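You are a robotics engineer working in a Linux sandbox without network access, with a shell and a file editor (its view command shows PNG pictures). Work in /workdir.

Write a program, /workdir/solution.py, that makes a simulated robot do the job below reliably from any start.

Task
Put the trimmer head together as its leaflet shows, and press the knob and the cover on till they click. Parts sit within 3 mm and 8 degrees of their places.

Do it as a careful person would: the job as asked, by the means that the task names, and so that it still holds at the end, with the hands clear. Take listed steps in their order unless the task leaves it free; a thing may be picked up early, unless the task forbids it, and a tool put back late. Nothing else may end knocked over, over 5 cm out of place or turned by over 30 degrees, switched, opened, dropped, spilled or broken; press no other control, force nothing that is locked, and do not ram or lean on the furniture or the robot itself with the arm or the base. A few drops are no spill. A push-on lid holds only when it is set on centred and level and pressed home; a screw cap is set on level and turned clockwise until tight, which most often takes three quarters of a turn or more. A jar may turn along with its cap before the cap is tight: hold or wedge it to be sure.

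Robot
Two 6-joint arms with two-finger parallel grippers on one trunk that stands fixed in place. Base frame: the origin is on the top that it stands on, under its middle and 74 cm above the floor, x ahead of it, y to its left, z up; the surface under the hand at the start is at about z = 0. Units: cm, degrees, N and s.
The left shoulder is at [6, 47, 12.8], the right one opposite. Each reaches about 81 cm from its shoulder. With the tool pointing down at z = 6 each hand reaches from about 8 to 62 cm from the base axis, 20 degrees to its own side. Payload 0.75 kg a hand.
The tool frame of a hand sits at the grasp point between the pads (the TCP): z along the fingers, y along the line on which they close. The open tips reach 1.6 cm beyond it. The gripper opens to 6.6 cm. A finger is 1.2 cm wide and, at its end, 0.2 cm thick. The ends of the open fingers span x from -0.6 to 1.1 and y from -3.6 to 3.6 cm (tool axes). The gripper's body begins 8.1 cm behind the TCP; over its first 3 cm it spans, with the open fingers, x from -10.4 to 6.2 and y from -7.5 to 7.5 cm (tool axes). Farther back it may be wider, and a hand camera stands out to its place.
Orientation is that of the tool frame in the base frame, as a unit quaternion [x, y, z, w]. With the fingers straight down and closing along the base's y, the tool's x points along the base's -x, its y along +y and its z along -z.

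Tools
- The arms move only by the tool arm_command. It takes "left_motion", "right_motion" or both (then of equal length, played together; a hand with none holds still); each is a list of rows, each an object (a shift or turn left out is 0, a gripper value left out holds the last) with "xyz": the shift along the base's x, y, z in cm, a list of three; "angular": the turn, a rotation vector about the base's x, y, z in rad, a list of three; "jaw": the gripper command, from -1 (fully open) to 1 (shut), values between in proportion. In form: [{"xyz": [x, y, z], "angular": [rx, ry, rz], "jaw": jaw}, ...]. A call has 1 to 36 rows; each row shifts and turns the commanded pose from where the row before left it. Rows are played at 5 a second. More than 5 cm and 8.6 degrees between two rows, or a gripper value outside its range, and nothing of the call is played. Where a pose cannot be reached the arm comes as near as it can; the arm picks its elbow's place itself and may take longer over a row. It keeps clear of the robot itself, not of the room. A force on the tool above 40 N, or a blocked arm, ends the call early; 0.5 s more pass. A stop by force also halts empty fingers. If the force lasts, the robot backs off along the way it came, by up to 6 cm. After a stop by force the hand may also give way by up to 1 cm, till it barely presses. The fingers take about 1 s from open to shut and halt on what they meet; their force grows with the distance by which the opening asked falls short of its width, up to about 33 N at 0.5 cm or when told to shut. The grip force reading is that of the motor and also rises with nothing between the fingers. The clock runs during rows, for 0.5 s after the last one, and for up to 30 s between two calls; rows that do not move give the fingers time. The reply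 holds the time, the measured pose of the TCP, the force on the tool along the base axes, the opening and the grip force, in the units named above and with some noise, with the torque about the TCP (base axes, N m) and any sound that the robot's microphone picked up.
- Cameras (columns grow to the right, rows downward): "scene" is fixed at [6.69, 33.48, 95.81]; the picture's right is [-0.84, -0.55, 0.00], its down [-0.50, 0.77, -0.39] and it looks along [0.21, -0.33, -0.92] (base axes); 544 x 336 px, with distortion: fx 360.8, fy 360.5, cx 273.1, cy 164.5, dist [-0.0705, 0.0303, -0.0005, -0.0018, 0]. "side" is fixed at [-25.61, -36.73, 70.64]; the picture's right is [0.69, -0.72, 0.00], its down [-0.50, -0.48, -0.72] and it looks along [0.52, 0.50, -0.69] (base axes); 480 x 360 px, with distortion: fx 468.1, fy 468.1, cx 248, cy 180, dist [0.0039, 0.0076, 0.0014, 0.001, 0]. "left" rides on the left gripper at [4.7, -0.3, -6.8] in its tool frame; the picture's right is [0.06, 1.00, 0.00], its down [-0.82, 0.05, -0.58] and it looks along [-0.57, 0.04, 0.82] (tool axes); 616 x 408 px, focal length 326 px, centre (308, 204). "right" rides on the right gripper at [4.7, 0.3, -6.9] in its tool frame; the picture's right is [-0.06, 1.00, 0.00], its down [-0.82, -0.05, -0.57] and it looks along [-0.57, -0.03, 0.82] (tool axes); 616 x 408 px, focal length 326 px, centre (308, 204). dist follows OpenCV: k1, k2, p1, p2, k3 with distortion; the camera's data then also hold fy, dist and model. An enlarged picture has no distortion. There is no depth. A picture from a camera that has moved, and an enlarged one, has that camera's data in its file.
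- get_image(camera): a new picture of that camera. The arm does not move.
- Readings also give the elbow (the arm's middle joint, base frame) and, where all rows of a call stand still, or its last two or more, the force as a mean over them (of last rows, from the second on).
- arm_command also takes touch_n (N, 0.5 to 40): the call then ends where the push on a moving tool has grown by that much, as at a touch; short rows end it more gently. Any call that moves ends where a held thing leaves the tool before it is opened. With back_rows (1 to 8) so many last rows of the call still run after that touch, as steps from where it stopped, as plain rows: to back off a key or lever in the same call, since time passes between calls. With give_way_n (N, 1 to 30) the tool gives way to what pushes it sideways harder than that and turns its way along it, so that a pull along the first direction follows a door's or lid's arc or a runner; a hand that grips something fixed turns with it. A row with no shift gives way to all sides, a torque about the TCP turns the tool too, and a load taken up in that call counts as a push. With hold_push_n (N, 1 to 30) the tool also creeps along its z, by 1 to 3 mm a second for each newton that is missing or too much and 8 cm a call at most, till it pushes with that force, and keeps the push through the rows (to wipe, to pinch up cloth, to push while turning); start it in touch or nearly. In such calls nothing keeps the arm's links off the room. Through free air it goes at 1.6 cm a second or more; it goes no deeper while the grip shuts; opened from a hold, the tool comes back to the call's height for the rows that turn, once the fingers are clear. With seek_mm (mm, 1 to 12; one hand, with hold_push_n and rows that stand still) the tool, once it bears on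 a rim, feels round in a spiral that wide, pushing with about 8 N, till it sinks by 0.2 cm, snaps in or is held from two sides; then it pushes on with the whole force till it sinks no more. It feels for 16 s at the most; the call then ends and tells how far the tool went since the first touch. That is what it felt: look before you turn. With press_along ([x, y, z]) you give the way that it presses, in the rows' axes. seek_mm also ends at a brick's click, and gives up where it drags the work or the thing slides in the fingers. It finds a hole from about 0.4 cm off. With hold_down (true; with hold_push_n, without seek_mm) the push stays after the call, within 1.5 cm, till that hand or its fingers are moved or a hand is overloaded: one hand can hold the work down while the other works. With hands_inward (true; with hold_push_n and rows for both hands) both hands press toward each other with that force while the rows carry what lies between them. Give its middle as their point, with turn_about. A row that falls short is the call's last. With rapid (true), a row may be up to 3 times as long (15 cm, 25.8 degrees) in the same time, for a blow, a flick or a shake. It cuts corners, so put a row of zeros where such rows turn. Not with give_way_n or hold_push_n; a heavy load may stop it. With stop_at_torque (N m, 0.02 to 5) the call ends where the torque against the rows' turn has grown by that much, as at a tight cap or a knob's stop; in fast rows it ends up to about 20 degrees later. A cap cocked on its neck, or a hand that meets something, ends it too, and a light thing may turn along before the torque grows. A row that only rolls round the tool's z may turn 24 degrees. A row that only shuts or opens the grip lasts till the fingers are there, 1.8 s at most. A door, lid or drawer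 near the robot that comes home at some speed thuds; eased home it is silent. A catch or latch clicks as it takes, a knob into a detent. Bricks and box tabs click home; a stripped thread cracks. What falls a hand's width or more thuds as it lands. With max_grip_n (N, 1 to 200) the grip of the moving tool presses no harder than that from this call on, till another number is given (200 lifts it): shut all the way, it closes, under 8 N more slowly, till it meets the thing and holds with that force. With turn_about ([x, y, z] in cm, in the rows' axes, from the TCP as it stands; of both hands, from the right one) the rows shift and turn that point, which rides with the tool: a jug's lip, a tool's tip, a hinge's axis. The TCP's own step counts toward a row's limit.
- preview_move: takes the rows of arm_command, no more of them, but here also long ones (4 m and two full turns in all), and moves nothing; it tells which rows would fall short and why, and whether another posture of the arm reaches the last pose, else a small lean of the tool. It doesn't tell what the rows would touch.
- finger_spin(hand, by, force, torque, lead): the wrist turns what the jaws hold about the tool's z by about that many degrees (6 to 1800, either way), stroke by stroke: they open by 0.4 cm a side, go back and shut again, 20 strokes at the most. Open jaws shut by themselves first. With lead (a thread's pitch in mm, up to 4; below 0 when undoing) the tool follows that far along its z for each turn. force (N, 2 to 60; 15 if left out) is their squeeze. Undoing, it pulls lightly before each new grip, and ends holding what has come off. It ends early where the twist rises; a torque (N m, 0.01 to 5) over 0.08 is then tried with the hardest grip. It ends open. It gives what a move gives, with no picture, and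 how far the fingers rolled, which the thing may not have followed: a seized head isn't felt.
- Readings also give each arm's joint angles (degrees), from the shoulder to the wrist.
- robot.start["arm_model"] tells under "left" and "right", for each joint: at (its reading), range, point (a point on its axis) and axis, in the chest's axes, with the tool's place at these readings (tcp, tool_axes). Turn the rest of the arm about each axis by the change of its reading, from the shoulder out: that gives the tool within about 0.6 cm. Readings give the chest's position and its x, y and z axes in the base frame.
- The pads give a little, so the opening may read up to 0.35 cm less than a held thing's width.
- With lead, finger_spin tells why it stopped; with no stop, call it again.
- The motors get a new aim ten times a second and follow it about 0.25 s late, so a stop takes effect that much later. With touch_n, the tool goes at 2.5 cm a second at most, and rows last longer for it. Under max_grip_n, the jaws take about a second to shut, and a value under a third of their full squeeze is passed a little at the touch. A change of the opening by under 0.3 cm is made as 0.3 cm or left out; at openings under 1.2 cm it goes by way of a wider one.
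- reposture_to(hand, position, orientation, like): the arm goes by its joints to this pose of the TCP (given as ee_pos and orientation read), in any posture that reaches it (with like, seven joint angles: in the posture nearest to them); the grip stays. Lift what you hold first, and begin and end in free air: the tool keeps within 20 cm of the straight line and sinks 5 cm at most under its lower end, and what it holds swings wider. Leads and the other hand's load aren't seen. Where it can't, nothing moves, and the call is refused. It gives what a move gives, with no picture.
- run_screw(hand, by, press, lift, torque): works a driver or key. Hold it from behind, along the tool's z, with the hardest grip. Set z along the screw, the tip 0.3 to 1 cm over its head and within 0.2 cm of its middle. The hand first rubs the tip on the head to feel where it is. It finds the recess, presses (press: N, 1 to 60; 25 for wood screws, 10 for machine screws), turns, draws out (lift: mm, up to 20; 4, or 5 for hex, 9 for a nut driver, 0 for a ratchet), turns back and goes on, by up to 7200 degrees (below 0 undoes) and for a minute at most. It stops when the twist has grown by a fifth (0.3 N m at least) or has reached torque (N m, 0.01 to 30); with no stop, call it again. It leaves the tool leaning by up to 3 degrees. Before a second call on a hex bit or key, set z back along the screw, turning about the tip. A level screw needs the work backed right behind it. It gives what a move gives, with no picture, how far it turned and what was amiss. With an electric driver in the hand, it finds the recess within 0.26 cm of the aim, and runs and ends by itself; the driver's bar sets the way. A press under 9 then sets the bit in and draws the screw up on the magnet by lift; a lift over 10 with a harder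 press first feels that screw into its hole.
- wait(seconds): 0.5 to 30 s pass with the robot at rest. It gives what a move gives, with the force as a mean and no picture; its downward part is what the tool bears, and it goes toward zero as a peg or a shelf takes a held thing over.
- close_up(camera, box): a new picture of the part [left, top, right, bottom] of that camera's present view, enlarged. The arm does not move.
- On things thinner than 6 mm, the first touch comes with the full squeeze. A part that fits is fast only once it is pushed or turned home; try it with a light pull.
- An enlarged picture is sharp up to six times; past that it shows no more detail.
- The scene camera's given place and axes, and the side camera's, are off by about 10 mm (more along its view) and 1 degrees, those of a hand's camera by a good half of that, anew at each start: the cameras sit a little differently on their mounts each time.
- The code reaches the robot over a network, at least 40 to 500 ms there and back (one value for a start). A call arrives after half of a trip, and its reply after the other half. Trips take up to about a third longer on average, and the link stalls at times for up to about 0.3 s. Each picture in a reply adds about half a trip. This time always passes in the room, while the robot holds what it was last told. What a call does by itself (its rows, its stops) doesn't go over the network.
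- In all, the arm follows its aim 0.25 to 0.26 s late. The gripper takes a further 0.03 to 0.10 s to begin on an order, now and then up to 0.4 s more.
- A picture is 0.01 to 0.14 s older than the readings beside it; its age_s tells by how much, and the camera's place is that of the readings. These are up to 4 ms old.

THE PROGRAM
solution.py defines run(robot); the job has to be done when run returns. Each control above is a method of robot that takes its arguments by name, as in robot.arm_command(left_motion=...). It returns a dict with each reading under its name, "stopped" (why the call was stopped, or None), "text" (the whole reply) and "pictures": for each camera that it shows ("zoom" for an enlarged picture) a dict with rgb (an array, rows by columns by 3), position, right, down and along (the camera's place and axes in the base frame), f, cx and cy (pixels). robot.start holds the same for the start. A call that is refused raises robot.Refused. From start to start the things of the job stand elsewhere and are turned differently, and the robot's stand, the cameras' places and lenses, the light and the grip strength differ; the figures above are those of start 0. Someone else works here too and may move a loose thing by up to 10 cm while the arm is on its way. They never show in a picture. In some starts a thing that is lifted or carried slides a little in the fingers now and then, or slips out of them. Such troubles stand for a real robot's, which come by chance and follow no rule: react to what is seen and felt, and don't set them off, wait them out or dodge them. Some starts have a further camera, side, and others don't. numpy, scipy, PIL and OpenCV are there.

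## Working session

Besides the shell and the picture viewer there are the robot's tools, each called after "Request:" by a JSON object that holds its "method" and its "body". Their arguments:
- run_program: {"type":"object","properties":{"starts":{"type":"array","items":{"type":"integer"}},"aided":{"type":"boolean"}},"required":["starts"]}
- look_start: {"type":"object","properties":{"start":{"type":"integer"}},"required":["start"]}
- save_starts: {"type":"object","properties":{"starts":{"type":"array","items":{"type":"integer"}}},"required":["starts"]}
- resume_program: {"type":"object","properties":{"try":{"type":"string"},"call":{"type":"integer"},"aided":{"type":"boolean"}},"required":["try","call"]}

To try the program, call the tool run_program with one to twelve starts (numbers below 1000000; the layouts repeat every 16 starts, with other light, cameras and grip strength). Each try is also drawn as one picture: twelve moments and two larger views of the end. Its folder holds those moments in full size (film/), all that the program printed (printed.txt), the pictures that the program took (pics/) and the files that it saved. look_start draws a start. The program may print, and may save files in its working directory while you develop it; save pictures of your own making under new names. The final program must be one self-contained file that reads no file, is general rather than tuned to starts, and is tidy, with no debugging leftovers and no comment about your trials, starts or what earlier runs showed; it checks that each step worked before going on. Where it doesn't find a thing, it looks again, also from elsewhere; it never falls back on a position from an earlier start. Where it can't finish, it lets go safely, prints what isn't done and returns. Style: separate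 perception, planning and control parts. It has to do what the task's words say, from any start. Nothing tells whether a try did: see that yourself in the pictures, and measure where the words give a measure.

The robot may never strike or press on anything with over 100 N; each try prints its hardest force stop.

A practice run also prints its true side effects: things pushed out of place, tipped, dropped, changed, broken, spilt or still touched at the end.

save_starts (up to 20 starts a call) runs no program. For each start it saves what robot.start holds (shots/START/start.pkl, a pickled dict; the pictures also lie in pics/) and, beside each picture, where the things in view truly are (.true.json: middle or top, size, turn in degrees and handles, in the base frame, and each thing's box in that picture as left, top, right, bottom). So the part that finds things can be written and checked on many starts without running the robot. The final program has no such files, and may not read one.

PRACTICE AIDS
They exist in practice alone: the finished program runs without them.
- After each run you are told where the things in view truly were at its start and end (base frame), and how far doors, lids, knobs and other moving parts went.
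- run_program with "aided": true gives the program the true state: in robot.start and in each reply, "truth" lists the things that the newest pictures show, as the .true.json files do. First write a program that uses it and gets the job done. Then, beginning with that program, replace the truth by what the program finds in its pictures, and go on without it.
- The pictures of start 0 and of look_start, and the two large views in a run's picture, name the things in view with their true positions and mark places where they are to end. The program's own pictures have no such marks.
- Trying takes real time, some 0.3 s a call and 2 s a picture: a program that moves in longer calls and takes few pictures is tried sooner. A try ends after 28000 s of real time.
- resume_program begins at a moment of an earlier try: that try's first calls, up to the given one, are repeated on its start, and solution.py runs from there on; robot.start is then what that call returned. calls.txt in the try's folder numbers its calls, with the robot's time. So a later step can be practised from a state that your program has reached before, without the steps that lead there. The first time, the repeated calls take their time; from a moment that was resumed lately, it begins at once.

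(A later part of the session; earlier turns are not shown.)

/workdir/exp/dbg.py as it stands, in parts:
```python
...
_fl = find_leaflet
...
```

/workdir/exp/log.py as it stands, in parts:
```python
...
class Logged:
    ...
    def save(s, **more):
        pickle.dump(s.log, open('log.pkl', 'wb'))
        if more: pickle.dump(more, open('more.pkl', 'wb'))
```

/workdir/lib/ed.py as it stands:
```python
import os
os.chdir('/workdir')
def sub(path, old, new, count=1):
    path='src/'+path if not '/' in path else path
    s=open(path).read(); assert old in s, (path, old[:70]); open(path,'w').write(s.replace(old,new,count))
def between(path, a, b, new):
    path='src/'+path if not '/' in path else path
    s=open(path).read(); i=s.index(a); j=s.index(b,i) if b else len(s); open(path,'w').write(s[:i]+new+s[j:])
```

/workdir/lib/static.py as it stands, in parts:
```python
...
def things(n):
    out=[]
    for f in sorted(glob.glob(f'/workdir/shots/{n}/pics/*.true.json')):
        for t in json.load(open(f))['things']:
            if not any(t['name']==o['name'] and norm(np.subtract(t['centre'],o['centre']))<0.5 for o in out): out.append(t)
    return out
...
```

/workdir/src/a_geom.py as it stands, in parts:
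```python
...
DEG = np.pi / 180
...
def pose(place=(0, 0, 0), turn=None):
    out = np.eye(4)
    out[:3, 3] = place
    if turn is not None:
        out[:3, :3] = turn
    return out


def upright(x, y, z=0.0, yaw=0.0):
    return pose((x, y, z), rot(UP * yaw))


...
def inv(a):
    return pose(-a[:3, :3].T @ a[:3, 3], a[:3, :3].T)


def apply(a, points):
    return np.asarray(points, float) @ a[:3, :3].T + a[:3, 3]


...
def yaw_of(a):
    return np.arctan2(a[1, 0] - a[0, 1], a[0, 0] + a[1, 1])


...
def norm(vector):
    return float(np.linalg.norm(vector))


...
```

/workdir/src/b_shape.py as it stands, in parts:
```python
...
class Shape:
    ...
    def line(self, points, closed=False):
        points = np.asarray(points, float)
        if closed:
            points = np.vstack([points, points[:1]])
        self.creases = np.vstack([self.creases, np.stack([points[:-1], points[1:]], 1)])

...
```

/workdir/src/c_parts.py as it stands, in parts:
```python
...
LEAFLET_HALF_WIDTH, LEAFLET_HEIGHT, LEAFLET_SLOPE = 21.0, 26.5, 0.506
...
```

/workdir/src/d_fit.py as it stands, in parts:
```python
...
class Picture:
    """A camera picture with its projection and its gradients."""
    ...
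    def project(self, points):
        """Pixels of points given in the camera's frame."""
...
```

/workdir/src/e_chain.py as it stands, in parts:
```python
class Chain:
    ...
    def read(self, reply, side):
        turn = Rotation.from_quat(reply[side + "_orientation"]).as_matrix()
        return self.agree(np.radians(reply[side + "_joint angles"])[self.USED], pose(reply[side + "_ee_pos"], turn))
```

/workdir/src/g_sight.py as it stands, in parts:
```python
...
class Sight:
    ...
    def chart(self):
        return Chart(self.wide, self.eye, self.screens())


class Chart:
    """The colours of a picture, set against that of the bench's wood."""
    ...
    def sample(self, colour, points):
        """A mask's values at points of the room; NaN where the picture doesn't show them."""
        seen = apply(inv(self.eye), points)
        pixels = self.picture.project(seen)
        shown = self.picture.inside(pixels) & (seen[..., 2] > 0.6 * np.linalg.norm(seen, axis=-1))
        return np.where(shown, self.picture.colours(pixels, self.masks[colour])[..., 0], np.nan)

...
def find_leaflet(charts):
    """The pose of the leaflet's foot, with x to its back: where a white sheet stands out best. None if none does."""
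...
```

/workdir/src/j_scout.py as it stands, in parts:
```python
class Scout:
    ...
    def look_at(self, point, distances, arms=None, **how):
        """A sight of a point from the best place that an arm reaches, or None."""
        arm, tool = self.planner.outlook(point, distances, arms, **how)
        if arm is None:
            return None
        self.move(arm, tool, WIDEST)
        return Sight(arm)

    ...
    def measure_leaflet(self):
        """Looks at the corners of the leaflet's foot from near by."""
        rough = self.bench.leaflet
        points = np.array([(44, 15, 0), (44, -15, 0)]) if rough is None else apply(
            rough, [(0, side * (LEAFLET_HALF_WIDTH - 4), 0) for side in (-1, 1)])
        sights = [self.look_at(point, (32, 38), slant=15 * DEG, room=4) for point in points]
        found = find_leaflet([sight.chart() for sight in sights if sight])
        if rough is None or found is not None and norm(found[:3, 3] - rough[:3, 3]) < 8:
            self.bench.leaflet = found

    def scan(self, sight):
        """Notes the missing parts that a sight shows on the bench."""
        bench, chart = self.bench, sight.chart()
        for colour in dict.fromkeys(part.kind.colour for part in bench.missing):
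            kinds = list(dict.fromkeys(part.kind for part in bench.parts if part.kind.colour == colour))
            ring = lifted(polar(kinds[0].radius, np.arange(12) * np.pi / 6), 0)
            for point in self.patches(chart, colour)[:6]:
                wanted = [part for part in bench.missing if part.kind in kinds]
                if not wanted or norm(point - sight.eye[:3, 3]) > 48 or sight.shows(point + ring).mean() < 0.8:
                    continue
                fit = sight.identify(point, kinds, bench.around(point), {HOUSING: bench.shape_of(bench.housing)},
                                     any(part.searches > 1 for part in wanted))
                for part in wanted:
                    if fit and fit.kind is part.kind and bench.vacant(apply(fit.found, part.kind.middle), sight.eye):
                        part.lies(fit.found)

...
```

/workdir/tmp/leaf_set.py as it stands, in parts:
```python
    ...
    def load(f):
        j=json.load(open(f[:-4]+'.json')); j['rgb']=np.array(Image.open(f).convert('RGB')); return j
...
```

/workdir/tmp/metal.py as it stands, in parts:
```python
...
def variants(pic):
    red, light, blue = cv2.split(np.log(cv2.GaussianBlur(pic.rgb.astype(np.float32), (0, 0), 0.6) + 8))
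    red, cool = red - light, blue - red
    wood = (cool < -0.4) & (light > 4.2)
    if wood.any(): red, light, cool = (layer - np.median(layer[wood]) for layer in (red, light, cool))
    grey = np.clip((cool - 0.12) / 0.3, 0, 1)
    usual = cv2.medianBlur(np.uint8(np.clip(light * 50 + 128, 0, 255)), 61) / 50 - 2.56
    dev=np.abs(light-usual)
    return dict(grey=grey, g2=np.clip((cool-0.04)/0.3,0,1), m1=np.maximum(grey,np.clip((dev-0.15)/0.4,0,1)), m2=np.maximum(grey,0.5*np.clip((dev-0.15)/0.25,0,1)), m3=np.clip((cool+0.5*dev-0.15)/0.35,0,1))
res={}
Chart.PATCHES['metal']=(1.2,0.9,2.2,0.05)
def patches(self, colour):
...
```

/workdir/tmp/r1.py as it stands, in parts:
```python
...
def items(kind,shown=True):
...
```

```bash
cd /workdir && cat > tmp/leaf2.py <<'EOF'
exec(open('/workdir/lib/static.py').read())
import time
S=pickle.load(open('tmp/leaf_set.pkl','rb'))
def find2(charts, rough=None):
    half, top = LEAFLET_HALF_WIDTH, LEAFLET_HEIGHT
    across, up = np.linspace(1 - half, half - 1, 14), np.linspace(1, top - 1, 9)
    def rim(out):
        flat = [(y, z) for y in across for z in (-out, top + out)] + [(y, z) for y in (-half - out, half + out) for z in up]
        return np.array([(LEAFLET_SLOPE * z if z > 0 else z, y, max(z, 0)) for y, z in flat])
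    def scores(places, depths):
        def whites(chart, out):
            x, y, z = rim(out).T
            points = np.dstack([places[:, :1] + cos * x - sin * y, places[:, 1:2] + sin * x + cos * y, z + 0 * cos])
            return chart.sample("white", points)
        cos, sin = np.cos(places[:, 2:]), np.sin(places[:, 2:])
        return sum(np.nansum(whites(chart,-depth)-whites(chart,depth),axis=1) for chart in charts for depth in depths)/(len(depths)*len(rim(0)))
    grid=np.array(list(itertools.product(range(-4, 5), repeat=3))) * (1, 1, 2 * DEG)
    best=np.r_[rough[:2,3],yaw_of(rough)]
    for step, depths in ((1.0, (1, 2.5)), (0.3, (0.4, 1, 2.5))):
        places=best+step*grid
        values=scores(places,depths); best=places[values.argmax()]
    return upright(best[0], best[1], 0, best[2]), values.max()
def err(p,t):
    if p is None: return np.full(3,np.nan)
    T=upright(t[0],t[1],0,(t[2]+90)*DEG)@pose((-9.65,0,0))
    d=inv(T)@p
    return np.array([d[0,3],d[1,3],np.degrees(yaw_of(d))])
def mk(x):
    p,eye,scr=x
    p=p if isinstance(p,Picture) else Picture(p)
    return Chart(p,eye,scr)
for e in S:
    if e['truth'] is None: continue
    fx=[mk(x) for x in e['fixed']]; nr=[mk(x) for x in e['near']]
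    t0=time.time(); r=find_leaflet(fx); t1=time.time()
    if r is None: print(e['name'],'none'); continue
    old=find_leaflet(nr); t2=time.time(); new,v=find2(nr,r); t3=time.time()
    print(e['name'],e['n']%16,len(fx),len(nr),'rough',err(r,e['truth']).round(1),'old',err(old,e['truth']).round(1),'new',err(new,e['truth']).round(1),round(v,2),round(t1-t0,1),round(t3-t2,1))
EOF
python3 tmp/leaf2.py
```

```text
034_start47 15 3 2 rough [-1.5 -1.2 -0.2] old [0.7 0.1 1.4] new [ 0.6 -0.   1. ] 0.35 1.2 0.1
034_start49 1 3 2 rough [-1.  -1.7 -0.6] old [ 0.4 -0.2  0. ] new [ 0.4 -0.5  0.2] 0.71 1.1 0.1
034_start53 5 3 2 rough [ 1.4 -0.1  1. ] old [13.3  0.5 38.2] new [ 0.5 -0.5 -1.6] 0.5 1.1 0.1
034_start65 1 3 2 rough [ 0.4 -0.2  0. ] old [-0.3  0.3  0. ] new [-0.3 -0.1  0. ] 0.83 1.1 0.1
034_start97 1 3 2 rough [1.1 1.2 0.8] old [ 0.3 -0.  -0.6] new [-0.6  0.   0. ] 0.63 1.1 0.1
035_start100 4 3 2 rough [-0.1 -0.8 -0.4] old [ 5.1 -0.1 13. ] new [0.4 0.2 0.4] 0.44 1.1 0.1
035_start101 5 3 2 rough [ 1.   0.5 -1.2] old [ 0.5 -0.8  0.2] new [ 0.4 -0.5  0.2] 0.41 1.1 0.1
035_start102 6 3 2 rough [0.1 0.1 0. ] old [10.9 -2.1 27.6] new [ 1.2 -0.8 -1.4] 0.41 1.1 0.1
035_start103 7 3 2 rough [ 0.1  0.2 -1.4] old [ 6.4 -0.6 18.4] new [0.8 0.8 3.4] 0.42 1.1 0.1
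035_start104 8 3 2 rough [ 0.7  0.9 -0.4] old [0.  0.  1.6] new [-0.7  0.4  0.4] 0.59 1.1 0.1
035_start106 10 3 2 rough [ 1.5 -0.2 -1.4] old [-0.4 -0.1 -0.2] new [-0.5 -0.3 -0.2] 0.63 1.1 0.1
035_start107 11 3 2 rough [ 3.6  0.4 -3.6] old [ 0.8 -1.  -0.8] new [ 0.7 -1.  -0.8] 0.67 1.1 0.1
035_start108 12 3 2 rough [-0.2 -0.2  0.8] old [-0.2 -0.2  0.6] new [-0.3  0.5  0.2] 0.7 1.1 0.1
035_start109 13 3 2 rough [-0.6 -1.6 -0.2] old [ 0.2 -0.2 -0.6] new [ 0.3 -0.8  0.4] 0.4 1.1 0.1
035_start113 1 3 2 rough [0.8 1.2 0.6] old [0.4 0.2 0.6] new [0.4 0.2 0.6] 0.67 1.1 0.1
036_start0 0 3 2 rough [-0.7  1.7 -0.6] old [ 7.1  1.9 -6. ] new [-0.1  0.1 -0. ] 0.44 0.9 0.1
036_start1 1 3 2 rough [ 0.6  1.1 -1.2] old [ 0.1 -0.4  0.6] new [ 0.1 -0.5  0.4] 0.63 0.8 0.1
036_start10 10 3 2 rough [ 1.2 -0.2 -0.8] old [-0.1  0.1 -0.8] new [-0.8  0.2 -3.4] 0.55 0.9 0.1
036_start11 11 3 2 rough [-0.4 -0.2 -0.6] old [ 0.4 -1.2 -1.4] new [-0.2 -1.  -1.8] 0.66 0.8 0.1
036_start2 2 3 2 rough [-0.5 -0.8  0.6] old [ 0.4  0.3 -0.6] new [0.1 0.  1.2] 0.61 1.1 0.1
036_start3 3 3 2 rough [ 0.8 -1.9  1.4] old [ 0.6 -0.3  1.4] new [ 0.5 -0.5  1.2] 0.57 1.1 0.1
036_start4 4 3 2 rough [ 0.2  0.8 -0.2] old [  3.9   1.2 -10.6] new [ 0.1 -0.1  2.4] 0.35 1.1 0.1
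036_start5 5 3 2 rough [1.9 1.2 0.2] old [ 0.4  0.5 -0.2] new [0.3 0.1 0.2] 0.75 1.1 0.1
036_start6 6 3 2 rough [ 2.2 -0.6  0.6] old [ 0.3 -0.6  0.6] new [ 0.2 -0.5  0.6] 0.54 1.1 0.1
036_start7 7 3 2 rough [0.8 0.8 0.2] old [ 14.8   4.9 -47.2] new [ 0.5  1.1 -2.4] 0.39 1.1 0.1
036_start8 8 3 2 rough [-0.  -0.3  0.2] old [-0.4  0.1 -0.2] new [-1.   0.1  0.4] 0.64 1.1 0.1
037_start119 7 3 2 rough [-0.   2.3 -1. ] old [ 7.6 -1.5 19.6] new [0.8 1.2 2.4] 0.43 1.1 0.1
037_start123 11 3 2 rough [-1.8  0.6  0.6] old [ 0.4 -0.6 -1.4] new [ 0.1 -0.6 -0.8] 0.56 1.1 0.1
037_start129 1 3 2 rough [-0.2  0.6 -0.6] old [-0.6  0.   0.6] new [-0.6 -0.1  0.6] 0.69 1.1 0.1
037_start135 7 3 2 rough [ 0.5  1.1 -0.4] old [0.7 0.4 1. ] new [0.7 0.4 0.4] 0.54 1.1 0.1
037_start139 11 3 2 rough [-0.3 -0.9 -0.8] old [ 0.7 -1.1 -1.2] new [-0.2 -1.  -0.8] 0.56 1.1 0.1
037_start145 1 3 2 rough [0.4 0.9 1.4] old [ 0.4 -0.1  0.6] new [ 0.3 -0.  -0. ] 0.73 1.1 0.1
037_start155 11 3 2 rough [ 0.2  0.1 -0.8] old [ 0.8 -0.7 -1.4] new [ 0.8 -1.  -1.6] 0.6 1.1 0.1
037_start161 1 3 2 rough [ 2.2 -1.6 -1.2] old [0.4 0.1 0.8] new [ 0.3 -0.4  0.8] 0.59 1.1 0.1
037_start171 11 3 2 rough [-0.6 -1.2 -1.2] old [ 0.8 -0.7 -1.4] new [ 0.7 -1.  -1.8] 0.72 1.0 0.1
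037_start177 1 3 2 rough [ 0.6 -0.8  0.6] old [ 0.7 -0.5 -0.6] new [ 0.6 -0.8  0. ] 0.71 1.1 0.1
037_start187 11 3 2 rough [0.8 0.3 0. ] old [ 0.4 -1.2  0. ] new [ 0.2  0.3 -0.8] 0.55 1.1 0.1
037_start193 1 3 2 rough [ 0.9 -1.5 -0.6] old [-0.  -0.4  0. ] new [-0.  -0.4 -0.2] 0.63 1.1 0.1
038_start12 12 3 2 rough [ 1.7 -0.8  0.8] old [ 0.1 -0.3 -0.8] new [ 0.4 -0.4 -0.6] 0.5 1.1 0.1
038_start13 13 3 2 rough [ 1.8 -1.   0. ] old [ 0.4 -0.6 -1.4] new [ 0.5 -0.7 -1.8] 0.4 1.1 0.1
038_start15 15 3 2 rough [ 0.5 -1.7 -0.6] old [1.  0.1 0.6] new [ 1.5 -0.2  0.2] 0.53 1.1 0.1
038_start17 1 3 2 rough [ 1.9 -2.6  0.8] old [ 0.3 -0.   0.6] new [ 0.   0.2 -0.4] 0.64 1.1 0.1
038_start18 2 3 2 rough [0.2 1.6 0. ] old [ 0.7 -0.3  0. ] new [ 0.7 -0.3  0. ] 0.65 1.1 0.1
038_start19 3 3 2 rough [ 1.6 -0.2 -0.4] old [0.5 0.  1.2] new [0.5 0.1 0.8] 0.47 1.1 0.1
038_start20 4 3 2 rough [ 0.1 -2.1  3.4] old [ 7.9 -1.7  6.2] new [ 0.6  0.5 -2. ] 0.36 1.1 0.1
038_start21 5 3 2 rough [ 0.9  1.4 -1.6] old [0.  0.1 1. ] new [-0.   0.4  0.4] 0.65 1.1 0.1
038_start22 6 3 2 rough [2.4 0.7 0. ] old [ 0.8  0.2 -1.2] new [ 0.7  0.2 -1.2] 0.67 1.1 0.1
038_start27 11 3 2 rough [ 0.5 -0.  -1.4] old [ 0.1 -1.  -1.4] new [ 0.1 -1.  -1.6] 0.74 0.8 0.1
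```

```bash
cd /workdir && cat > tmp/leaf3.py <<'EOF'
exec(open('/workdir/lib/static.py').read())
import time
S=pickle.load(open('tmp/leaf_set.pkl','rb'))
def find3(charts, rough=None, mode='pair'):
    half, top = LEAFLET_HALF_WIDTH, LEAFLET_HEIGHT
    across, up = np.linspace(1 - half, half - 1, 14), np.linspace(1, top - 1, 9)
    def rim(out):
        flat = [(y, z) for y in across for z in (-out, top + out)] + [(y, z) for y in (-half - out, half + out) for z in up]
        return np.array([(LEAFLET_SLOPE * z if z > 0 else z, y, max(z, 0)) for y, z in flat])
    def scores(places, depths):
        def whites(chart, out, c="white"):
            x, y, z = rim(out).T
            points = np.dstack([places[:, :1] + cos * x - sin * y, places[:, 1:2] + sin * x + cos * y, z + 0 * cos])
            return chart.sample(c, points)
        cos, sin = np.cos(places[:, 2:]), np.sin(places[:, 2:])
        if mode=='pair': f=lambda c,d: np.nansum(whites(c,-d)-whites(c,d),axis=1)
        elif mode=='old': f=lambda c,d: np.nansum(whites(c,-d)+whites(c,-d,'metal')-1,axis=1)-np.nansum(whites(c,d),axis=1)
        elif mode=='mix': f=lambda c,d: np.nansum(whites(c,-d)+whites(c,-d,'metal')-1-whites(c,d),axis=1)
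        return sum(f(chart,depth) for chart in charts for depth in depths)/(len(depths)*len(rim(0)))
    grid=np.array(list(itertools.product(range(-4, 5), repeat=3))) * (1, 1, 2 * DEG)
    if rough is None:
        places = np.array(list(itertools.product(range(30, 72, 3), range(-45, 46, 3), np.arange(-48, 49, 8) * DEG)))
        best=places[scores(places,(2.5,5)).argmax()]
    else: best=np.r_[rough[:2,3],yaw_of(rough)]
    for step, depths in ((1.0, (1, 3)), (0.3, (0.4, 1, 2.5))):
        places=best+step*grid
        values=scores(places,depths); best=places[values.argmax()]
    return upright(best[0], best[1], 0, best[2]), values.max()
def err(p,t):
    if p is None: return np.full(3,np.nan)
    T=upright(t[0],t[1],0,(t[2]+90)*DEG)@pose((-9.65,0,0))
    d=inv(T)@p
    return np.array([d[0,3],d[1,3],np.degrees(yaw_of(d))])
def mk(x):
    p,eye,scr=x
    p=p if isinstance(p,Picture) else Picture(p)
    return Chart(p,eye,scr)
R={}
for e in S:
    if e['truth'] is None: continue
    fx=[mk(x) for x in e['fixed']]; nr=[mk(x) for x in e['near']]
    names=[x[0]['rgb'].shape if isinstance(x[0],dict) else 0 for x in e['fixed']]
    scene=[c for c in fx if c.picture.size[0]==544][:1]
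    for mode in('pair','old','mix'):
        for nm,ch in(('fixed',fx[:2]),('scene',scene)):
            r,v=find3(ch,None,mode); R.setdefault((mode,nm),[]).append(np.r_[err(r,e['truth']),v])
        r0=find_leaflet(fx[:2])
        for nm,ch in(('near',nr),('near+scene',nr+scene)):
            r,v=find3(ch,r0,mode); R.setdefault((mode,nm),[]).append(np.r_[err(r,e['truth']),v])
print(names)
for k,v in R.items():
    v=np.array(v); a=np.abs(v[:,:3]); edge=a[:,0]+a[:,2]*DEG*21
    print(k,'mean',v[:,:3].mean(0).round(2),'rms',np.sqrt((a**2).mean(0)).round(2),'max',a.max(0).round(1),'corner',np.percentile(edge,[50,90,100]).round(1),'value min',v[:,3].min().round(2))
EOF
python3 tmp/leaf3.py
```

```text
[(336, 544, 3), (360, 480, 3), (336, 544, 3)]
('pair', 'fixed') mean [ 0.25 -0.25 -0.05] rms [1.09 1.14 1.12] max [3.6 2.8 4. ] corner [1. 2. 5.] value min 0.72
('pair', 'scene') mean [ 0.23  0.12 -0.6 ] rms [1.78 1.69 4.43] max [ 9.4  7.8 30. ] corner [ 1.1  2.2 20.4] value min 0.48
('pair', 'near') mean [ 0.23 -0.12 -0.09] rms [0.54 0.57 1.26] max [1.2 1.2 3.6] corner [0.7 1.5 2.1] value min 0.35
('pair', 'near+scene') mean [ 0.15 -0.14 -0.27] rms [0.68 0.94 1.21] max [1.9 2.2 3.4] corner [0.7 1.6 2.4] value min 0.68
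('old', 'fixed') mean [ 0.69 -0.31 -0.22] rms [1.21 1.13 1.11] max [3.5 2.6 3.4] corner [1.  2.2 4.5] value min 0.45
('old', 'scene') mean [ 0.34  0.19 -0.72] rms [1.86 1.72 4.44] max [ 9.7  8.  30. ] corner [ 1.2  2.2 20.7] value min 0.38
('old', 'near') mean [ 0.38 -0.16 -0.01] rms [0.56 0.55 1.19] max [1.2 1.3 2.8] corner [0.8 1.5 1.8] value min 0.38
('old', 'near+scene') mean [ 0.58 -0.16 -0.08] rms [0.87 0.88 1.16] max [2.1 2.3 3.6] corner [0.9 2.  2.4] value min 0.44
('mix', 'fixed') mean [ 0.75 -0.34 -0.06] rms [1.25 1.13 1.26] max [3.6 2.6 4. ] corner [1.  2.1 5. ] value min 0.33
('mix', 'scene') mean [ 0.35  0.19 -0.67] rms [1.86 1.71 4.43] max [ 9.7  8.  30. ] corner [ 1.2  2.4 20.7] value min 0.34
('mix', 'near') mean [ 0.38 -0.12 -0.05] rms [0.56 0.59 1.19] max [1.2 1.4 2.4] corner [0.8 1.5 1.7] value min 0.33
('mix', 'near+scene') mean [ 0.59 -0.15 -0.08] rms [0.89 1.   1.09] max [2.1 2.3 2.4] corner [0.9 1.8 2.4] value min 0.42
```

```bash
cd /workdir && cat > tmp/leaf4.py <<'EOF'
src=open('tmp/leaf3.py').read().split('R={}')[0]
exec(src)
ims=[]
for e in S:
    if e['truth'] is None: continue
    fx=[mk(x) for x in e['fixed']]
    scene=[c for c in fx if c.picture.size[0]==544][:1]
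    r,v=find3(scene,None,'pair'); er=err(r,e['truth'])
    if abs(er[0])>2.5 or abs(er[2])>3:
        print(e['name'],er,v,[c.picture.size for c in fx])
        im=Image.fromarray(scene[0].picture.rgb); d=ImageDraw.Draw(im)
        P=apply(inv(scene[0].eye),apply(r,np.array([(0,-21,0),(0,21,0),(13.4,21,26.5),(13.4,-21,26.5),(0,-21,0)])))
        d.line([tuple(p) for p in scene[0].picture.project(P)],fill=(255,0,0))
        ims+= [im,Image.fromarray(np.uint8(np.nan_to_num(scene[0].masks['white'])*255)).convert('RGB')]
W=Image.new('RGB',(1088,336*len(ims)//2))
for i,im in enumerate(ims): W.paste(im,(544*(i%2),336*(i//2)))
W.save('tmp/m.png')
EOF
python3 tmp/leaf4.py
```

```text
034_start53 [-2.876 -1.397  1.4  ] 0.47667572 [array([544, 336]), array([480, 360]), array([544, 336])]
038_start20 [ 0.014 -2.406  3.4  ] 0.5760696 [array([544, 336]), array([480, 360]), array([544, 336])]
038_start27 [  9.361   7.773 -30.   ] 0.4988808 [array([544, 336]), array([480, 360]), array([544, 336])]
```

View /workdir/tmp/m.png

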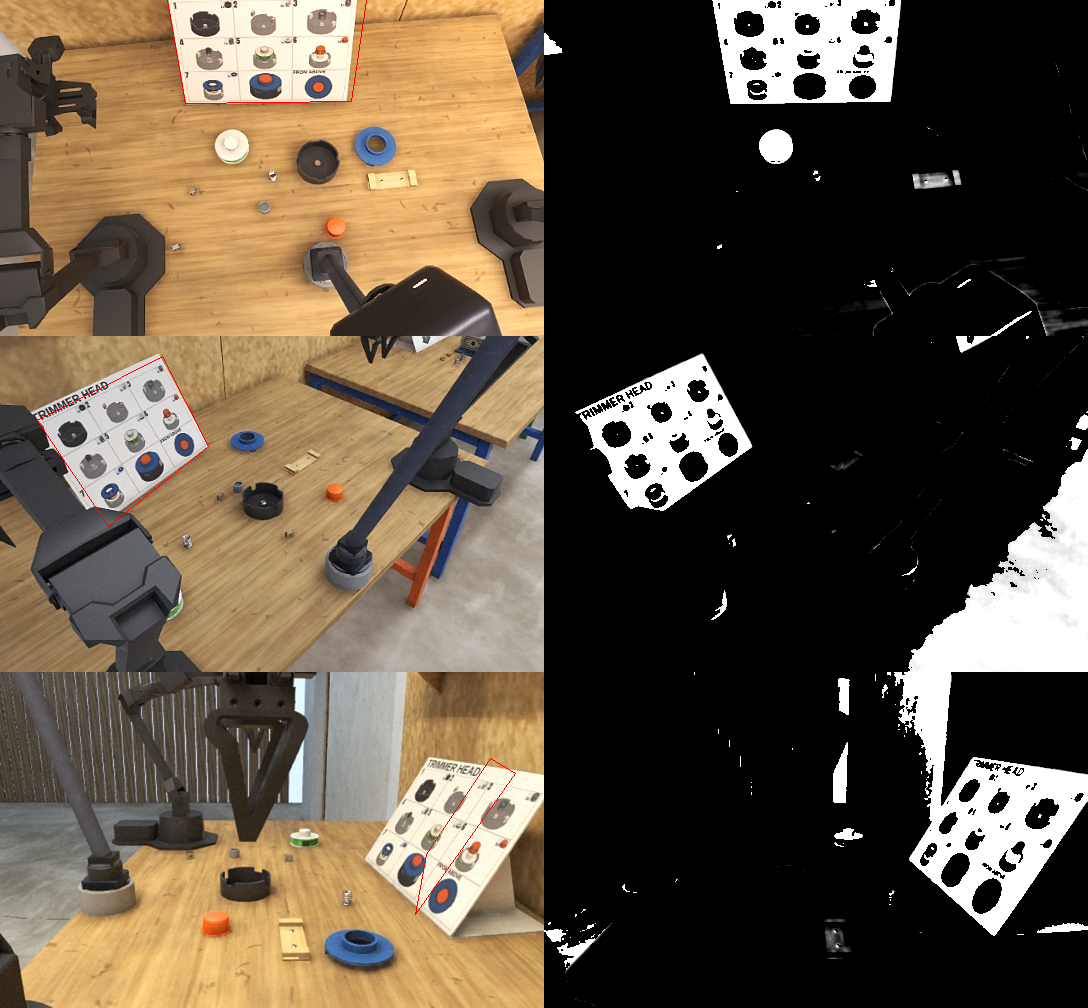

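```bash
cd /workdir && ls shots/*/pics/*side.png | wc -l; ls shots | wc -l; for d in runs/03[4-8]_start*; do ls $d/pics 2>/dev/null | grep -c side; done | sort | uniq -c; ls runs/037_start119/pics | head; cat exp/dbg.py
```

```text
32
32
      9 10
      7 12
      1 14
      3 16
      7 18
      3 20
      5 22
      2 24
      2 26
      1 28
      2 30
     12 8
000_left.json
000_left.png
000_right.json
000_right.png
000_scene.json
000_scene.png
000_side.json
000_side.png
001_left.json
001_left.png


import time, traceback, resource
LIMIT = 1000; KEEP = []; CALLS = {'depth': 0}
def _wrap(cls, name, show):
    f = getattr(cls, name)
    def g(self, *a, **k):
        r = f(self, *a, **k); show(self, r, *a, **k); return r
    setattr(cls, name, g)
def _dump(x):
    with open('keep.pkl','ab') as f: pickle.dump(x,f)
def _note(*a): print(f'[{len(LOG.log)}]', *a, file=NOTES); NOTES.flush()
def _find(s, fit, kind, guesses, doubt, spread, others=(), shape=None, picture=None, any_turn=False):
    p = fit.picture; d = gap(guesses[0], fit.found)
    nm = [k for k in ('RESTING', 'PROPPED', 'TRACKED', 'UNKNOWN', 'HELD', 'SEATED') if globals()[k] is spread]
    _note(f'  find#{len(KEEP)} {s.side[0]} {kind.name} {nm[0][:4] if nm else ""} {fit.share:.2f} n{fit.count} at', fit.found[:3, 3], f'yaw {yaw_of(fit.found)/DEG:.1f} d', d[:3], (d[3:] / DEG).round(1))
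    KEEP.append(0); _dump(dict(tag=str(len(KEEP)-1), kind=kind.name, shape=None if shape is None or shape is kind.shape else vars(shape), pic=dict(rgb=p.rgb, f=p.focal[0], cx=p.centre[0] + .5, cy=p.centre[1] + .5, position=np.zeros(3), right=[1, 0, 0], down=[0, 1, 0], along=[0, 0, 1]),
                     place=fit.place, eye=s.eye, screens=s.screens(others).astype(np.float32), share=fit.share, guesses=guesses, doubt=doubt, spread=spread, tool=s.tool))
_wrap(Sight, 'find', _find)
def _play(a, r, aims, opening=None, **o):
    if len(LOG.log) > LIMIT: raise RuntimeError('call limit')
    lo = '' if a.load is None else f' part {(a.tool @ a.load.hold)[:3, 3]} t{tilt_of(a.tool @ a.load.hold)/DEG:.1f} y{yaw_of(a.tool @ a.load.hold)/DEG:.1f}'
    _note(f'    {a.side[0]} {len(aims)}r tip', apply(a.tool, TIP), f'w{a.opening}', a.reply[a.side + '_contact_force'], lo, re.findall('heard.*', a.reply['text']) or '')
_wrap(Arm, 'play', _play)
FOLLOW = []
_follow = Arm.follow
def _fo(a, path, opening=None, free=True):
    before, bias = a.angles, 0; _follow(a, path, opening, free)
    FOLLOW.append(dict(call=len(LOG.log), side=a.side, before=before, goal=path[-1], prev=path[-2] if len(path) > 1 else before, n=len(path), aim=a.aim, got=a.angles, bias=bias, free=free, load=a.load and a.load.part.kind.name))
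Arm.follow = _fo
def _enter(cls, name):
    f = getattr(cls, name)
    def g(self, *a, **k):
        _note(name.upper(), *[getattr(x, 'side', None) or getattr(getattr(x, 'kind', None), 'name', '') for x in a], f'cpu {time.process_time():.0f}'); return f(self, *a, **k)
    setattr(cls, name, g)
for n in ('take', 'fit', 'put', 'recover', 'push_home', 'let_go', 'peer'): _enter(Job, n)
for n in ('prepare', 'calibrate', 'measure_leaflet', 'spot_housing', 'overview', 'scan', 'sits', 'rummage'): _enter(Scout, n)
_fl = find_leaflet
def find_leaflet(charts):
    r = _fl(charts); _note('LEAFLET', None if r is None else (apply(r, (9.65, 0, 0))[:2], round(yaw_of(r) / DEG - 90, 1))); return r
_init = Setback.__init__
Setback.__init__ = lambda s, m: (_init(s, m), _note('SETBACK', m))[0]
def run(robot):
    global LOG, NOTES
    LOG = Logged(robot); NOTES = open('notes.txt', 'w'); job = Job(LOG)
    try: job.run()
    except Exception: print(traceback.format_exc()[-1500:])
    finally:
        print('calls', len(LOG.log), 'clock', job.arms[0].reply['clock'], 'cpu', round(time.process_time()), 'MB', resource.getrusage(0).ru_maxrss // 1000, 'zeros', *[(a.calibration.zeros / DEG).round(1) for a in job.arms])
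        LOG.save(follow=FOLLOW)
```

```bash
cd /workdir && cp -r src tmp/src_bak8 && python3 - <<'EOF'
import sys; sys.path.insert(0,'lib')
from ed import *
s=open('src/g_sight.py').read()
i=s.index('def find_leaflet')
s=s[:i]+'''def find_leaflet(charts, rough=None):
    """The pose of the leaflet's foot, with x to its back: where a white sheet stands out best. None if none does."""
    half, top = LEAFLET_HALF_WIDTH, LEAFLET_HEIGHT
    across, up = np.linspace(1 - half, half - 1, 14), np.linspace(1, top - 1, 9)

    def whites(chart, places, out):
        flat = [(y, z) for y in across for z in (-out, top + out)] + [(y, z) for y in (-half - out, half + out) for z in up]
        x, y, z = np.transpose([(LEAFLET_SLOPE * z if z > 0 else z, y, max(z, 0)) for y, z in flat])
        cos, sin = np.cos(places[:, 2:]), np.sin(places[:, 2:])
        points = np.dstack([places[:, :1] + cos * x - sin * y, places[:, 1:2] + sin * x + cos * y, z + 0 * cos])
        return chart.sample("white", points)

    def contrasts(places, depths):
        steps = [whites(chart, places, -depth) - whites(chart, places, depth) for chart in charts for depth in depths]
        return np.nan_to_num(steps).mean(axis=(0, 2)) * len(charts)

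    def refined(place):
        for step, depths in ((1.0, (1, 3)), (0.3, (0.4, 1, 2.5))):
            places = place + step * np.array(list(itertools.product(range(-4, 5), repeat=3))) * (1, 1, 2 * DEG)
            values = contrasts(places, depths)
            place = places[values.argmax()]
        return values.max(), place

    if rough is None:
        starts = np.array(list(itertools.product(range(30, 72, 3), range(-45, 46, 3), np.arange(-48, 49, 8) * DEG)))
        starts = starts[np.argsort(-contrasts(starts, (1.5, 3, 5)))[:8]]
    else:
        starts = [np.r_[rough[:2, 3], yaw_of(rough)]]
    value, (x, y, yaw) = max(map(refined, starts), key=lambda result: result[0])
    return upright(x, y, 0, yaw) if value > 0.2 else None
'''
open('src/g_sight.py','w').write(s)
sub('src/j_scout.py','''        sights = [self.look_at(point, (32, 38), slant=15 * DEG, room=4) for point in points]
        found = find_leaflet([sight.chart() for sight in sights if sight])
        if rough is None or found is not None and norm(found[:3, 3] - rough[:3, 3]) < 8:
            self.bench.leaflet = found
''','''        sights = [self.look_at(point, (32, 38), slant=15 * DEG, room=4) for point in points]
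        charts = [sight.chart() for sight in sights if sight]
        found = find_leaflet(charts, rough) if charts else None
        self.bench.leaflet = rough if found is None else found
''')
sub('exp/dbg.py','''def find_leaflet(charts):
    r = _fl(charts);''','''def find_leaflet(charts, rough=None):
    r = _fl(charts, rough);''')
EOF
cat > tmp/leaf5.py <<'EOF'
src=open('tmp/leaf3.py').read().split('R={}')[0]
exec(src)
R={};T=[]
for e in S:
    if e['truth'] is None: continue
    fx=[mk(x) for x in e['fixed']]; nr=[mk(x) for x in e['near']]
    for nm,ch in(('fixed',fx[:2]),('scene',fx[:1]),('side',fx[1:2])):
        t=time.time(); r=find_leaflet(ch); T.append(time.time()-t); R.setdefault(nm,[]).append(err(r,e['truth']))
        if nm!='side': R.setdefault('near after '+nm,[]).append(err(find_leaflet(nr,r),e['truth']))
    R.setdefault('near alone',[]).append(err(find_leaflet(nr),e['truth']))
print(np.max(T))
for k,v in R.items():
    v=np.array(v); a=np.abs(v[:,:3]); edge=a[:,0]+a[:,2]*DEG*21
    print(k,'none',np.isnan(edge).sum(),'mean',np.nanmean(v,0).round(2),'rms',np.sqrt(np.nanmean(a**2,0)).round(2),'max',np.nanmax(a,0).round(1),'corner',np.nanpercentile(edge,[50,90,100]).round(1))
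EOF
python3 tmp/leaf5.py
```

```text
1.775282621383667
fixed none 0 mean [ 0.17 -0.25 -0.04] rms [1.09 1.14 1.05] max [3.5 2.8 3.6] corner [0.9 2.  4.9]
near after fixed none 0 mean [ 0.24 -0.16 -0.14] rms [0.55 0.56 1.26] max [1.2 1.2 3.4] corner [0.8 1.4 2.1]
scene none 0 mean [ 0.06 -0.02 -0.05] rms [1.17 1.28 0.99] max [2.9 2.6 3.4] corner [1.1 2.1 3.4]
near after scene none 0 mean [ 0.24 -0.1  -0.12] rms [0.55 0.56 1.3 ] max [1.3 1.4 3.4] corner [0.8 1.5 2.1]
side none 1 mean [ 0.12  0.43 -0.57] rms [1.28 5.48 4.21] max [ 3.2 36.6 28. ] corner [ 1.1  2.6 12.3]
near alone none 0 mean [ 0.26 -0.13 -0.08] rms [0.55 0.6  1.25] max [1.2 1.4 3.4] corner [0.7 1.4 2. ]
```

```bash
cd /workdir && python3 - <<'EOF'
import sys; sys.path.insert(0,'lib')
from ed import *
sub('src/g_sight.py','''        grey = np.clip((cool - 0.12) / 0.3, 0, 1)
        masks = {"black": grey * (light < -0.55) * (cool < 0.85), "white": grey * (light > 0.05) * (cool < 0.85),
                 "blue": cool > 0.85, "orange": red > 0.25, "metal": grey, "light": light}
''','''        grey = np.clip((cool - 0.12) / 0.3, 0, 1)
        usual = cv2.medianBlur(np.uint8(np.clip(light * 50 + 128, 0, 255)), 61) / 50 - 2.56
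        glint = np.clip(2 * np.abs(light - usual) - 0.3, 0, 0.5)
        masks = {"black": grey * (light < -0.55) * (cool < 0.85), "white": grey * (light > 0.05) * (cool < 0.85),
                 "blue": cool > 0.85, "orange": red > 0.25, "metal": np.maximum(grey, glint), "light": light}
''')
sub('src/j_scout.py','for point in self.patches(chart, colour)[:6]:','for point in self.patches(chart, colour)[:8]:')
EOF
python3 tmp/metal.py 0 3; cat exp/shuffle.py; cat exp/slip.py
```

```text
g2 fixed 184 eyelet pct [0.   0.13 0.22 0.26 0.47 0.61]  miss/fp per picture [(0.07, np.float64(0.027), np.float64(8.65)), (0.1, np.float64(0.027), np.float64(8.34)), (0.15, np.float64(0.038), np.float64(7.64)), (0.2, np.float64(0.049), np.float64(6.37))]
grey fixed 184 eyelet pct [0.   0.   0.   0.   0.29 0.47]  miss/fp per picture [(0.07, np.float64(0.114), np.float64(6.18)), (0.1, np.float64(0.114), np.float64(6.07)), (0.15, np.float64(0.12), np.float64(5.75)), (0.2, np.float64(0.141), np.float64(4.98))]
m1 fixed 184 eyelet pct [0.   0.23 0.29 0.36 0.44 0.53]  miss/fp per picture [(0.07, np.float64(0.027), np.float64(8.04)), (0.1, np.float64(0.027), np.float64(8.01)), (0.15, np.float64(0.027), np.float64(7.73)), (0.2, np.float64(0.027), np.float64(6.99))]
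m2 fixed 184 eyelet pct [0.   0.25 0.26 0.31 0.37 0.5 ]  miss/fp per picture [(0.07, np.float64(0.016), np.float64(6.84)), (0.1, np.float64(0.016), np.float64(6.82)), (0.15, np.float64(0.016), np.float64(6.65)), (0.2, np.float64(0.016), np.float64(5.51))]
m3 fixed 184 eyelet pct [0.   0.   0.16 0.25 0.34 0.48]  miss/fp per picture [(0.07, np.float64(0.038), np.float64(8.67)), (0.1, np.float64(0.038), np.float64(8.61)), (0.15, np.float64(0.049), np.float64(7.96)), (0.2, np.float64(0.06), np.float64(7.28))]
g2 hand 97 eyelet pct [0.   0.   0.   0.   0.47 0.6 ]  miss/fp per picture [(0.07, np.float64(0.124), np.float64(6.52)), (0.1, np.float64(0.134), np.float64(5.32)), (0.15, np.float64(0.144), np.float64(4.29)), (0.2, np.float64(0.165), np.float64(3.68))]
grey hand 97 eyelet pct [0.   0.   0.   0.   0.3  0.54]  miss/fp per picture [(0.07, np.float64(0.144), np.float64(4.2)), (0.1, np.float64(0.144), np.float64(3.86)), (0.15, np.float64(0.144), np.float64(3.33)), (0.2, np.float64(0.165), np.float64(2.72))]
m1 hand 97 eyelet pct [0.   0.   0.   0.16 0.49 0.59]  miss/fp per picture [(0.07, np.float64(0.103), np.float64(5.27)), (0.1, np.float64(0.103), np.float64(4.83)), (0.15, np.float64(0.103), np.float64(4.14)), (0.2, np.float64(0.103), np.float64(3.49))]
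m2 hand 97 eyelet pct [0.   0.   0.   0.11 0.41 0.56]  miss/fp per picture [(0.07, np.float64(0.103), np.float64(5.0)), (0.1, np.float64(0.103), np.float64(4.61)), (0.15, np.float64(0.103), np.float64(3.93)), (0.2, np.float64(0.113), np.float64(3.15))]
m3 hand 97 eyelet pct [0.   0.   0.   0.08 0.35 0.57]  miss/fp per picture [(0.07, np.float64(0.103), np.float64(4.78)), (0.1, np.float64(0.103), np.float64(4.37)), (0.15, np.float64(0.113), np.float64(3.67)), (0.2, np.float64(0.124), np.float64(3.0))]


SPOTS = {'housing': ([30.7, 4.0], [[80.8, 34.8], [34.8, 143.9]]), 'eyelet': ([26.9, 12.4], [[173.5, 38.0], [38.0, 325.9]]), 'hub': ([22.7, 11.9], [[183.3, 12.9], [12.9, 183.9]]), 'spring': ([29.9, 8.6], [[158.9, 5.7], [5.7, 256.1]]), 'spool': ([25.5, 26.7], [[120.5, 27.1], [27.1, 151.8]]), 'knob': ([24.0, -6.5], [[206.8, -72.1], [-72.1, 340.0]]), 'cover': ([31.4, -19.5], [[309.6, 60.8], [60.8, 74.8]])}
LIMIT = 1700
def shuffle(job, rng):
    b, p = job.bench, job.planner
    homes = [a.tool for a in job.arms]
    job.scout.prepare()
    for part in [b.housing] + [b.parts[1 + i] for i in rng.permutation(7)[:4]]:
        while job.scout.seek(): pass
        if part.rest is None: continue
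        picks = [o for o in p.picks(part) if o[2].fits and o[0] < 14]
        crowd = part is not b.housing and rng.random() < 0.5
        for k in range(3000 if picks else 0):
            xy = rng.multivariate_normal(*SPOTS[part.kind.name]); yaw = rng.uniform(-np.pi, np.pi)
            free = b.gaps(np.array([[*xy, 0.1], [*xy, 1.2]]), part)[1:].min() - part.kind.radius
            if xy[0] < 3 or free < 2.5 or crowd and free > 3.3 or norm(xy - part.last[:2]) < 5: continue
            if len(b.bumps) and np.linalg.norm(b.bumps - xy, axis=1).min() < part.kind.radius: continue
            place = upright(*xy, 0, yaw)
            ok = [o for o in picks if p.cost(o[1], place @ inv(o[2].hold), hand_hull(o[2].opening), part, 2.5) < 20]
            if ok:
                _, arm, grasp, tool = ok[0]
                try: job.take(arm, part, grasp, tool); job.put(arm, place @ upright(0, 0, 0, yaw_of(inv(grasp.hold) @ arm.load.hold)))
                except Setback as s: print('shuffle:', s); job.recover()
                print(f'moved {part.kind.name} to {xy.round(0)} gap {free:.1f}', end='; ')
                break
    for a, h in zip(job.arms, homes): job.scout.park(a)
    for a, h in zip(job.arms, homes): a.travel(p.way(a, h, a.hull()), opening=WIDEST)
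    print()
def run(robot):
    global LOG, NOTES
    LOG = Logged(robot); NOTES = open('notes.txt', 'w'); job = Job(LOG)
    try:
        shuffle(job, np.random.default_rng(int(robot.start['pictures']['scene']['rgb'].sum()) + SHUFFLE))
        reply = LOG.wait(seconds=1)
        pictures = {c: LOG.get_image(camera=c)['pictures'][c] for c in robot.start['pictures']}
        LOG.start = dict(robot.start, **dict(reply, pictures=pictures))
        old, job = job, Job(LOG); _note('SHUFFLED'); print('shuffled at call', len(LOG.log))
        for a, o in zip(job.arms, old.arms): a.aim = o.aim
        job.run()
    except Exception: print(traceback.format_exc()[-1500:])
    finally:
        print('calls', len(LOG.log), 'cpu', round(time.process_time()))
        LOG.save(follow=FOLLOW)
SHUFFLE = 1


LIMIT = 2200
_plain_play = Arm.play
SLIPS = {}
def _slip_play(a, aims, opening=None, **o):
    if a.load is not None and opening is None:
        part = a.load.part
        if not SLIPS: SLIPS['rng'] = np.random.default_rng(int(abs(np.sum(a.robot.start['left_ee_pos'])) * 1000) + SEED)
        if part not in SLIPS: SLIPS[part] = int(SLIPS['rng'].integers(*WHEN)) if part.kind.name in WHICH else 1e9
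        k = SLIPS[part]; SLIPS[part] -= len(aims)
        if k < len(aims):
            SLIPS[part] = 1e9; load, a.load = a.load, None
            real = a.robot
            class Proxy:
                def arm_command(s, **kw):
                    key = a.side + '_motion'; rows = [dict(r) for r in kw[key]]
                    if not hasattr(s, 'done'):
                        s.done = True; rows[min(max(k - 2, 0), len(rows) - 1)]['jaw'] = float(np.clip(1 - 2 * (load.width + 1.0) / WIDEST, -1, 1))
                    return real.arm_command(**dict(kw, **{key: rows}))
            a.robot = Proxy(); _note('INJECT', part.kind.name, k, len(aims), (a.tool @ load.hold)[:3, 3])
            try: _plain_play(a, aims, opening, **o)
            finally: a.robot = real
            _plain_play(a, [a.aim] * 6, 0)
            T = [t for t in real.get_image(camera='scene').get('truth') or [] if part.kind.name == t['name'].split()[-1]]
            _note('LANDED', [{k: v for k, v in t.items() if k in ('centre', 'size', 'yaw', 'tilt', 'tilted')} for t in T])
            a.load = load; a.lose()
    return _plain_play(a, aims, opening, **o)
Arm.play = _slip_play
SEED = 0; WHEN = (4, 26); WHICH = ('eyelet', 'hub', 'spring', 'spool', 'knob', 'cover')
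```

```bash
cd /workdir && grep -n "glint" src/g_sight.py && grep -n "\[:8\]" src/j_scout.py && grep -n "def find_leaflet" src/g_sight.py exp/dbg.py && df -h . | tail -1 && ls runs | tail -3 && cat mk.sh
```

```text
139:        glint = np.clip(2 * np.abs(light - usual) - 0.3, 0, 0.5)
141:                 "blue": cool > 0.85, "orange": red > 0.25, "metal": np.maximum(grey, glint), "light": light}
159:            for point in self.patches(chart, colour)[:8]:
src/g_sight.py:181:def find_leaflet(charts, rough=None):
exp/dbg.py:39:def find_leaflet(charts, rough=None):
/dev/vda        252G   27G   55G  33% /
038_start22
038_start25
038_start27
#!/bin/bash
cd /workdir; if [ -n "$1" ]; then cat src/*.py exp/log.py "$@" > solution.py; else cat src/*.py > solution.py; fi; python3 -m py_compile solution.py
```

```bash
cd /workdir && cat > tmp/t.py <<'EOF'
exec(open('/workdir/lib/static.py').read())
for n in range(16):
    T=things(n)
    print(n,' | '.join(f"{t['name'].split()[-1][:6]} {t['centre'][0]:.0f},{t['centre'][1]:.0f},{t['centre'][2]:.1f}" for t in T))
print(things(0))
EOF
python3 tmp/t.py; cat exp/log.py
```

```text
0 housin 33,-2,1.9 | eyelet 39,20,0.9 | eyelet 17,15,0.9 | hub 23,3,1.1 | spring 30,9,1.3 | spool 21,30,2.2 | knob 44,-11,1.4 | cover 15,-13,1.3 | leafle 61,-6,13.3
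1 housin 43,-3,1.9 | eyelet 48,16,0.9 | eyelet 44,12,0.9 | hub 26,27,1.1 | spring 26,12,1.3 | spool 15,8,2.2 | knob 19,-10,1.4 | cover 44,-20,1.3 | leafle 65,3,13.3
2 housin 28,14,1.9 | eyelet 37,15,0.9 | eyelet 17,12,0.9 | hub 9,10,1.1 | spring 39,19,1.3 | spool 24,32,2.2 | knob 12,-4,1.4 | cover 37,-4,1.3 | leafle 60,16,13.3
3 housin 41,-5,1.9 | eyelet 23,-9,0.9 | eyelet 36,5,0.9 | hub 43,27,1.1 | spring 49,7,1.3 | spool 27,18,2.2 | knob 42,-42,1.4 | cover 38,-19,1.3 | leafle 63,-5,13.3
4 housin 29,-3,1.9 | eyelet 39,3,0.9 | eyelet 17,1,0.9 | hub 38,-3,1.1 | spring 32,19,1.3 | spool 22,33,2.2 | knob 18,-19,1.4 | cover 53,-20,1.3 | leafle 66,12,13.3
5 housin 25,-1,1.9 | eyelet 7,34,0.9 | eyelet 21,30,0.9 | hub 15,13,1.1 | spring 23,10,1.3 | spool 31,20,2.2 | knob 9,-4,1.4 | cover 28,-16,1.3 | leafle 53,9,13.3
6 housin 32,13,1.9 | eyelet 23,-1,0.9 | eyelet 15,10,0.9 | hub 11,-2,1.1 | spring 10,6,1.3 | spool 23,28,2.2 | knob 30,1,1.4 | cover 27,-24,1.6 | leafle 55,-6,13.3
7 housin 37,24,1.9 | eyelet 17,10,0.9 | eyelet 22,23,0.9 | hub 44,6,1.1 | spring 34,11,1.3 | spool 22,40,2.2 | knob 32,2,1.4 | cover 29,-22,1.4 | leafle 59,-8,13.3
8 housin 32,1,1.9 | eyelet 33,29,0.9 | eyelet 24,12,0.9 | hub 22,-2,1.1 | spring 22,5,1.3 | spool 42,18,2.2 | knob 27,-15,1.4 | cover 40,-14,1.3 | leafle 62,-4,13.3
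9 housin 17,-6,1.9 | eyelet 25,23,0.9 | eyelet 12,-17,0.9 | hub 23,5,1.1 | spring 28,-21,1.3 | spool 8,18,2.2 | knob 20,-18,1.4 | cover 3,-30,1.3 | spool 59,34,58.2
10 housin 29,11,1.9 | eyelet 20,10,0.9 | eyelet 39,28,0.9 | hub 28,21,1.1 | spring 16,1,1.3 | spool 20,37,2.2 | knob 39,-9,1.4 | cover 25,-24,1.5 | leafle 59,10,13.3
11 housin 26,7,1.9 | eyelet 11,30,0.9 | eyelet 36,27,0.9 | hub 22,31,1.1 | spring 46,0,1.3 | spool 42,44,2.2 | knob 21,-10,1.4 | cover 44,-18,1.3 | leafle 67,8,13.3
12 housin 34,4,1.9 | eyelet 28,-11,0.9 | eyelet 18,14,0.9 | hub 14,19,1.1 | spring 32,-6,1.3 | spool 24,29,2.2 | knob 12,-12,1.4 | cover 50,-24,1.3 | leafle 61,8,13.3
13 housin 38,20,1.9 | eyelet 33,11,0.9 | eyelet 36,31,0.9 | hub 15,7,1.1 | spring 39,4,1.3 | spool 24,34,2.2 | knob 25,24,1.4 | cover 36,-8,1.4 | leafle 63,24,13.3
14 housin 33,-1,1.9 | eyelet 17,-9,0.9 | eyelet 41,38,0.9 | hub 18,8,1.1 | spring 31,36,1.3 | spool 37,26,2.2 | knob 29,11,1.4 | cover 27,-25,1.5
15 housin 17,-9,1.9 | eyelet 34,-4,0.9 | eyelet 31,-10,0.9 | hub 11,21,1.1 | spring 24,25,1.3 | spool 24,14,2.2 | knob 5,12,1.4 | cover 6,-29,1.3 | leafle 53,9,13.3
[{'name': 'trimmer head housing', 'centre': [32.8, -1.7, 1.9], 'size': [10.1, 10.4, 3.8], 'yaw': -78.0, 'tilt': 0, 'foot_top_z': [0.0, 3.8], 'box': [0, 0, 77, 46]}, {'name': 'line eyelet', 'centre': [39.1, 20.3, 0.9], 'size': [1.0, 2.0, 1.8], 'yaw': 9.0, 'tilt': 0, 'foot_top_z': [0.0, 1.8], 'box': [296, 71, 322, 90]}, {'name': 'line eyelet', 'centre': [16.6, 15.1, 0.9], 'size': [1.0, 2.0, 1.8], 'yaw': -136.0, 'tilt': 0, 'foot_top_z': [0.0, 1.8]}, {'name': 'drive hub', 'centre': [23.3, 3.3, 1.1], 'size': [2.6, 2.6, 2.2], 'yaw': 161.0, 'tilt': 0, 'foot_top_z': [0.0, 2.2]}, {'name': 'bump spring', 'centre': [29.5, 9.1, 1.3], 'size': [2.0, 2.0, 2.6], 'yaw': 8.0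, 'tilt': 0, 'foot_top_z': [0.0, 2.6]}, {'name': 'wound spool', 'centre': [21.3, 29.7, 2.2], 'size': [8.3, 8.3, 4.3], 'yaw': -94.0, 'tilt': 0, 'foot_top_z': [0.0, 4.3]}, {'name': 'bump knob', 'centre': [43.9, -10.6, 1.4], 'size': [5.2, 5.2, 2.8], 'yaw': -23.0, 'tilt': 0, 'foot_top_z': [0.0, 2.8]}, {'name': 'spool cover', 'centre': [15.0, -13.4, 1.3], 'size': [10.4, 10.4, 2.6], 'yaw': -38.0, 'tilt': 0, 'foot_top_z': [0.0, 2.6]}, {'name': 'trimmer head leaflet', 'centre': [61.4, -5.8, 13.3], 'size': [42.0, 19.3, 26.5], 'yaw': -98.0, 'tilt': 0, 'foot_top_z': [0.0, 26.5], 'box': [0, 214, 260, 408]}]


import pickle
np.set_printoptions(precision=2, suppress=True, linewidth=170)
class Logged:
    def __init__(s, robot):
        s._r = robot; s.start = robot.start; s.Refused = robot.Refused; s.tag = ''
        s.log = [dict(name='start', kw={}, r={k: v for k, v in robot.start.items() if k != 'pictures'}, pics=robot.start.get('pictures'), tag='')]
    def __getattr__(s, name):
        f = getattr(s._r, name)
        def call(**kw):
            r = f(**kw)
            s.log.append(dict(name=name, kw=kw, r={k: v for k, v in r.items() if k != 'pictures'}, pics=None, tag=s.tag))
            return r
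        return call
    def save(s, **more):
        pickle.dump(s.log, open('log.pkl', 'wb'))
        if more: pickle.dump(more, open('more.pkl', 'wb'))
```

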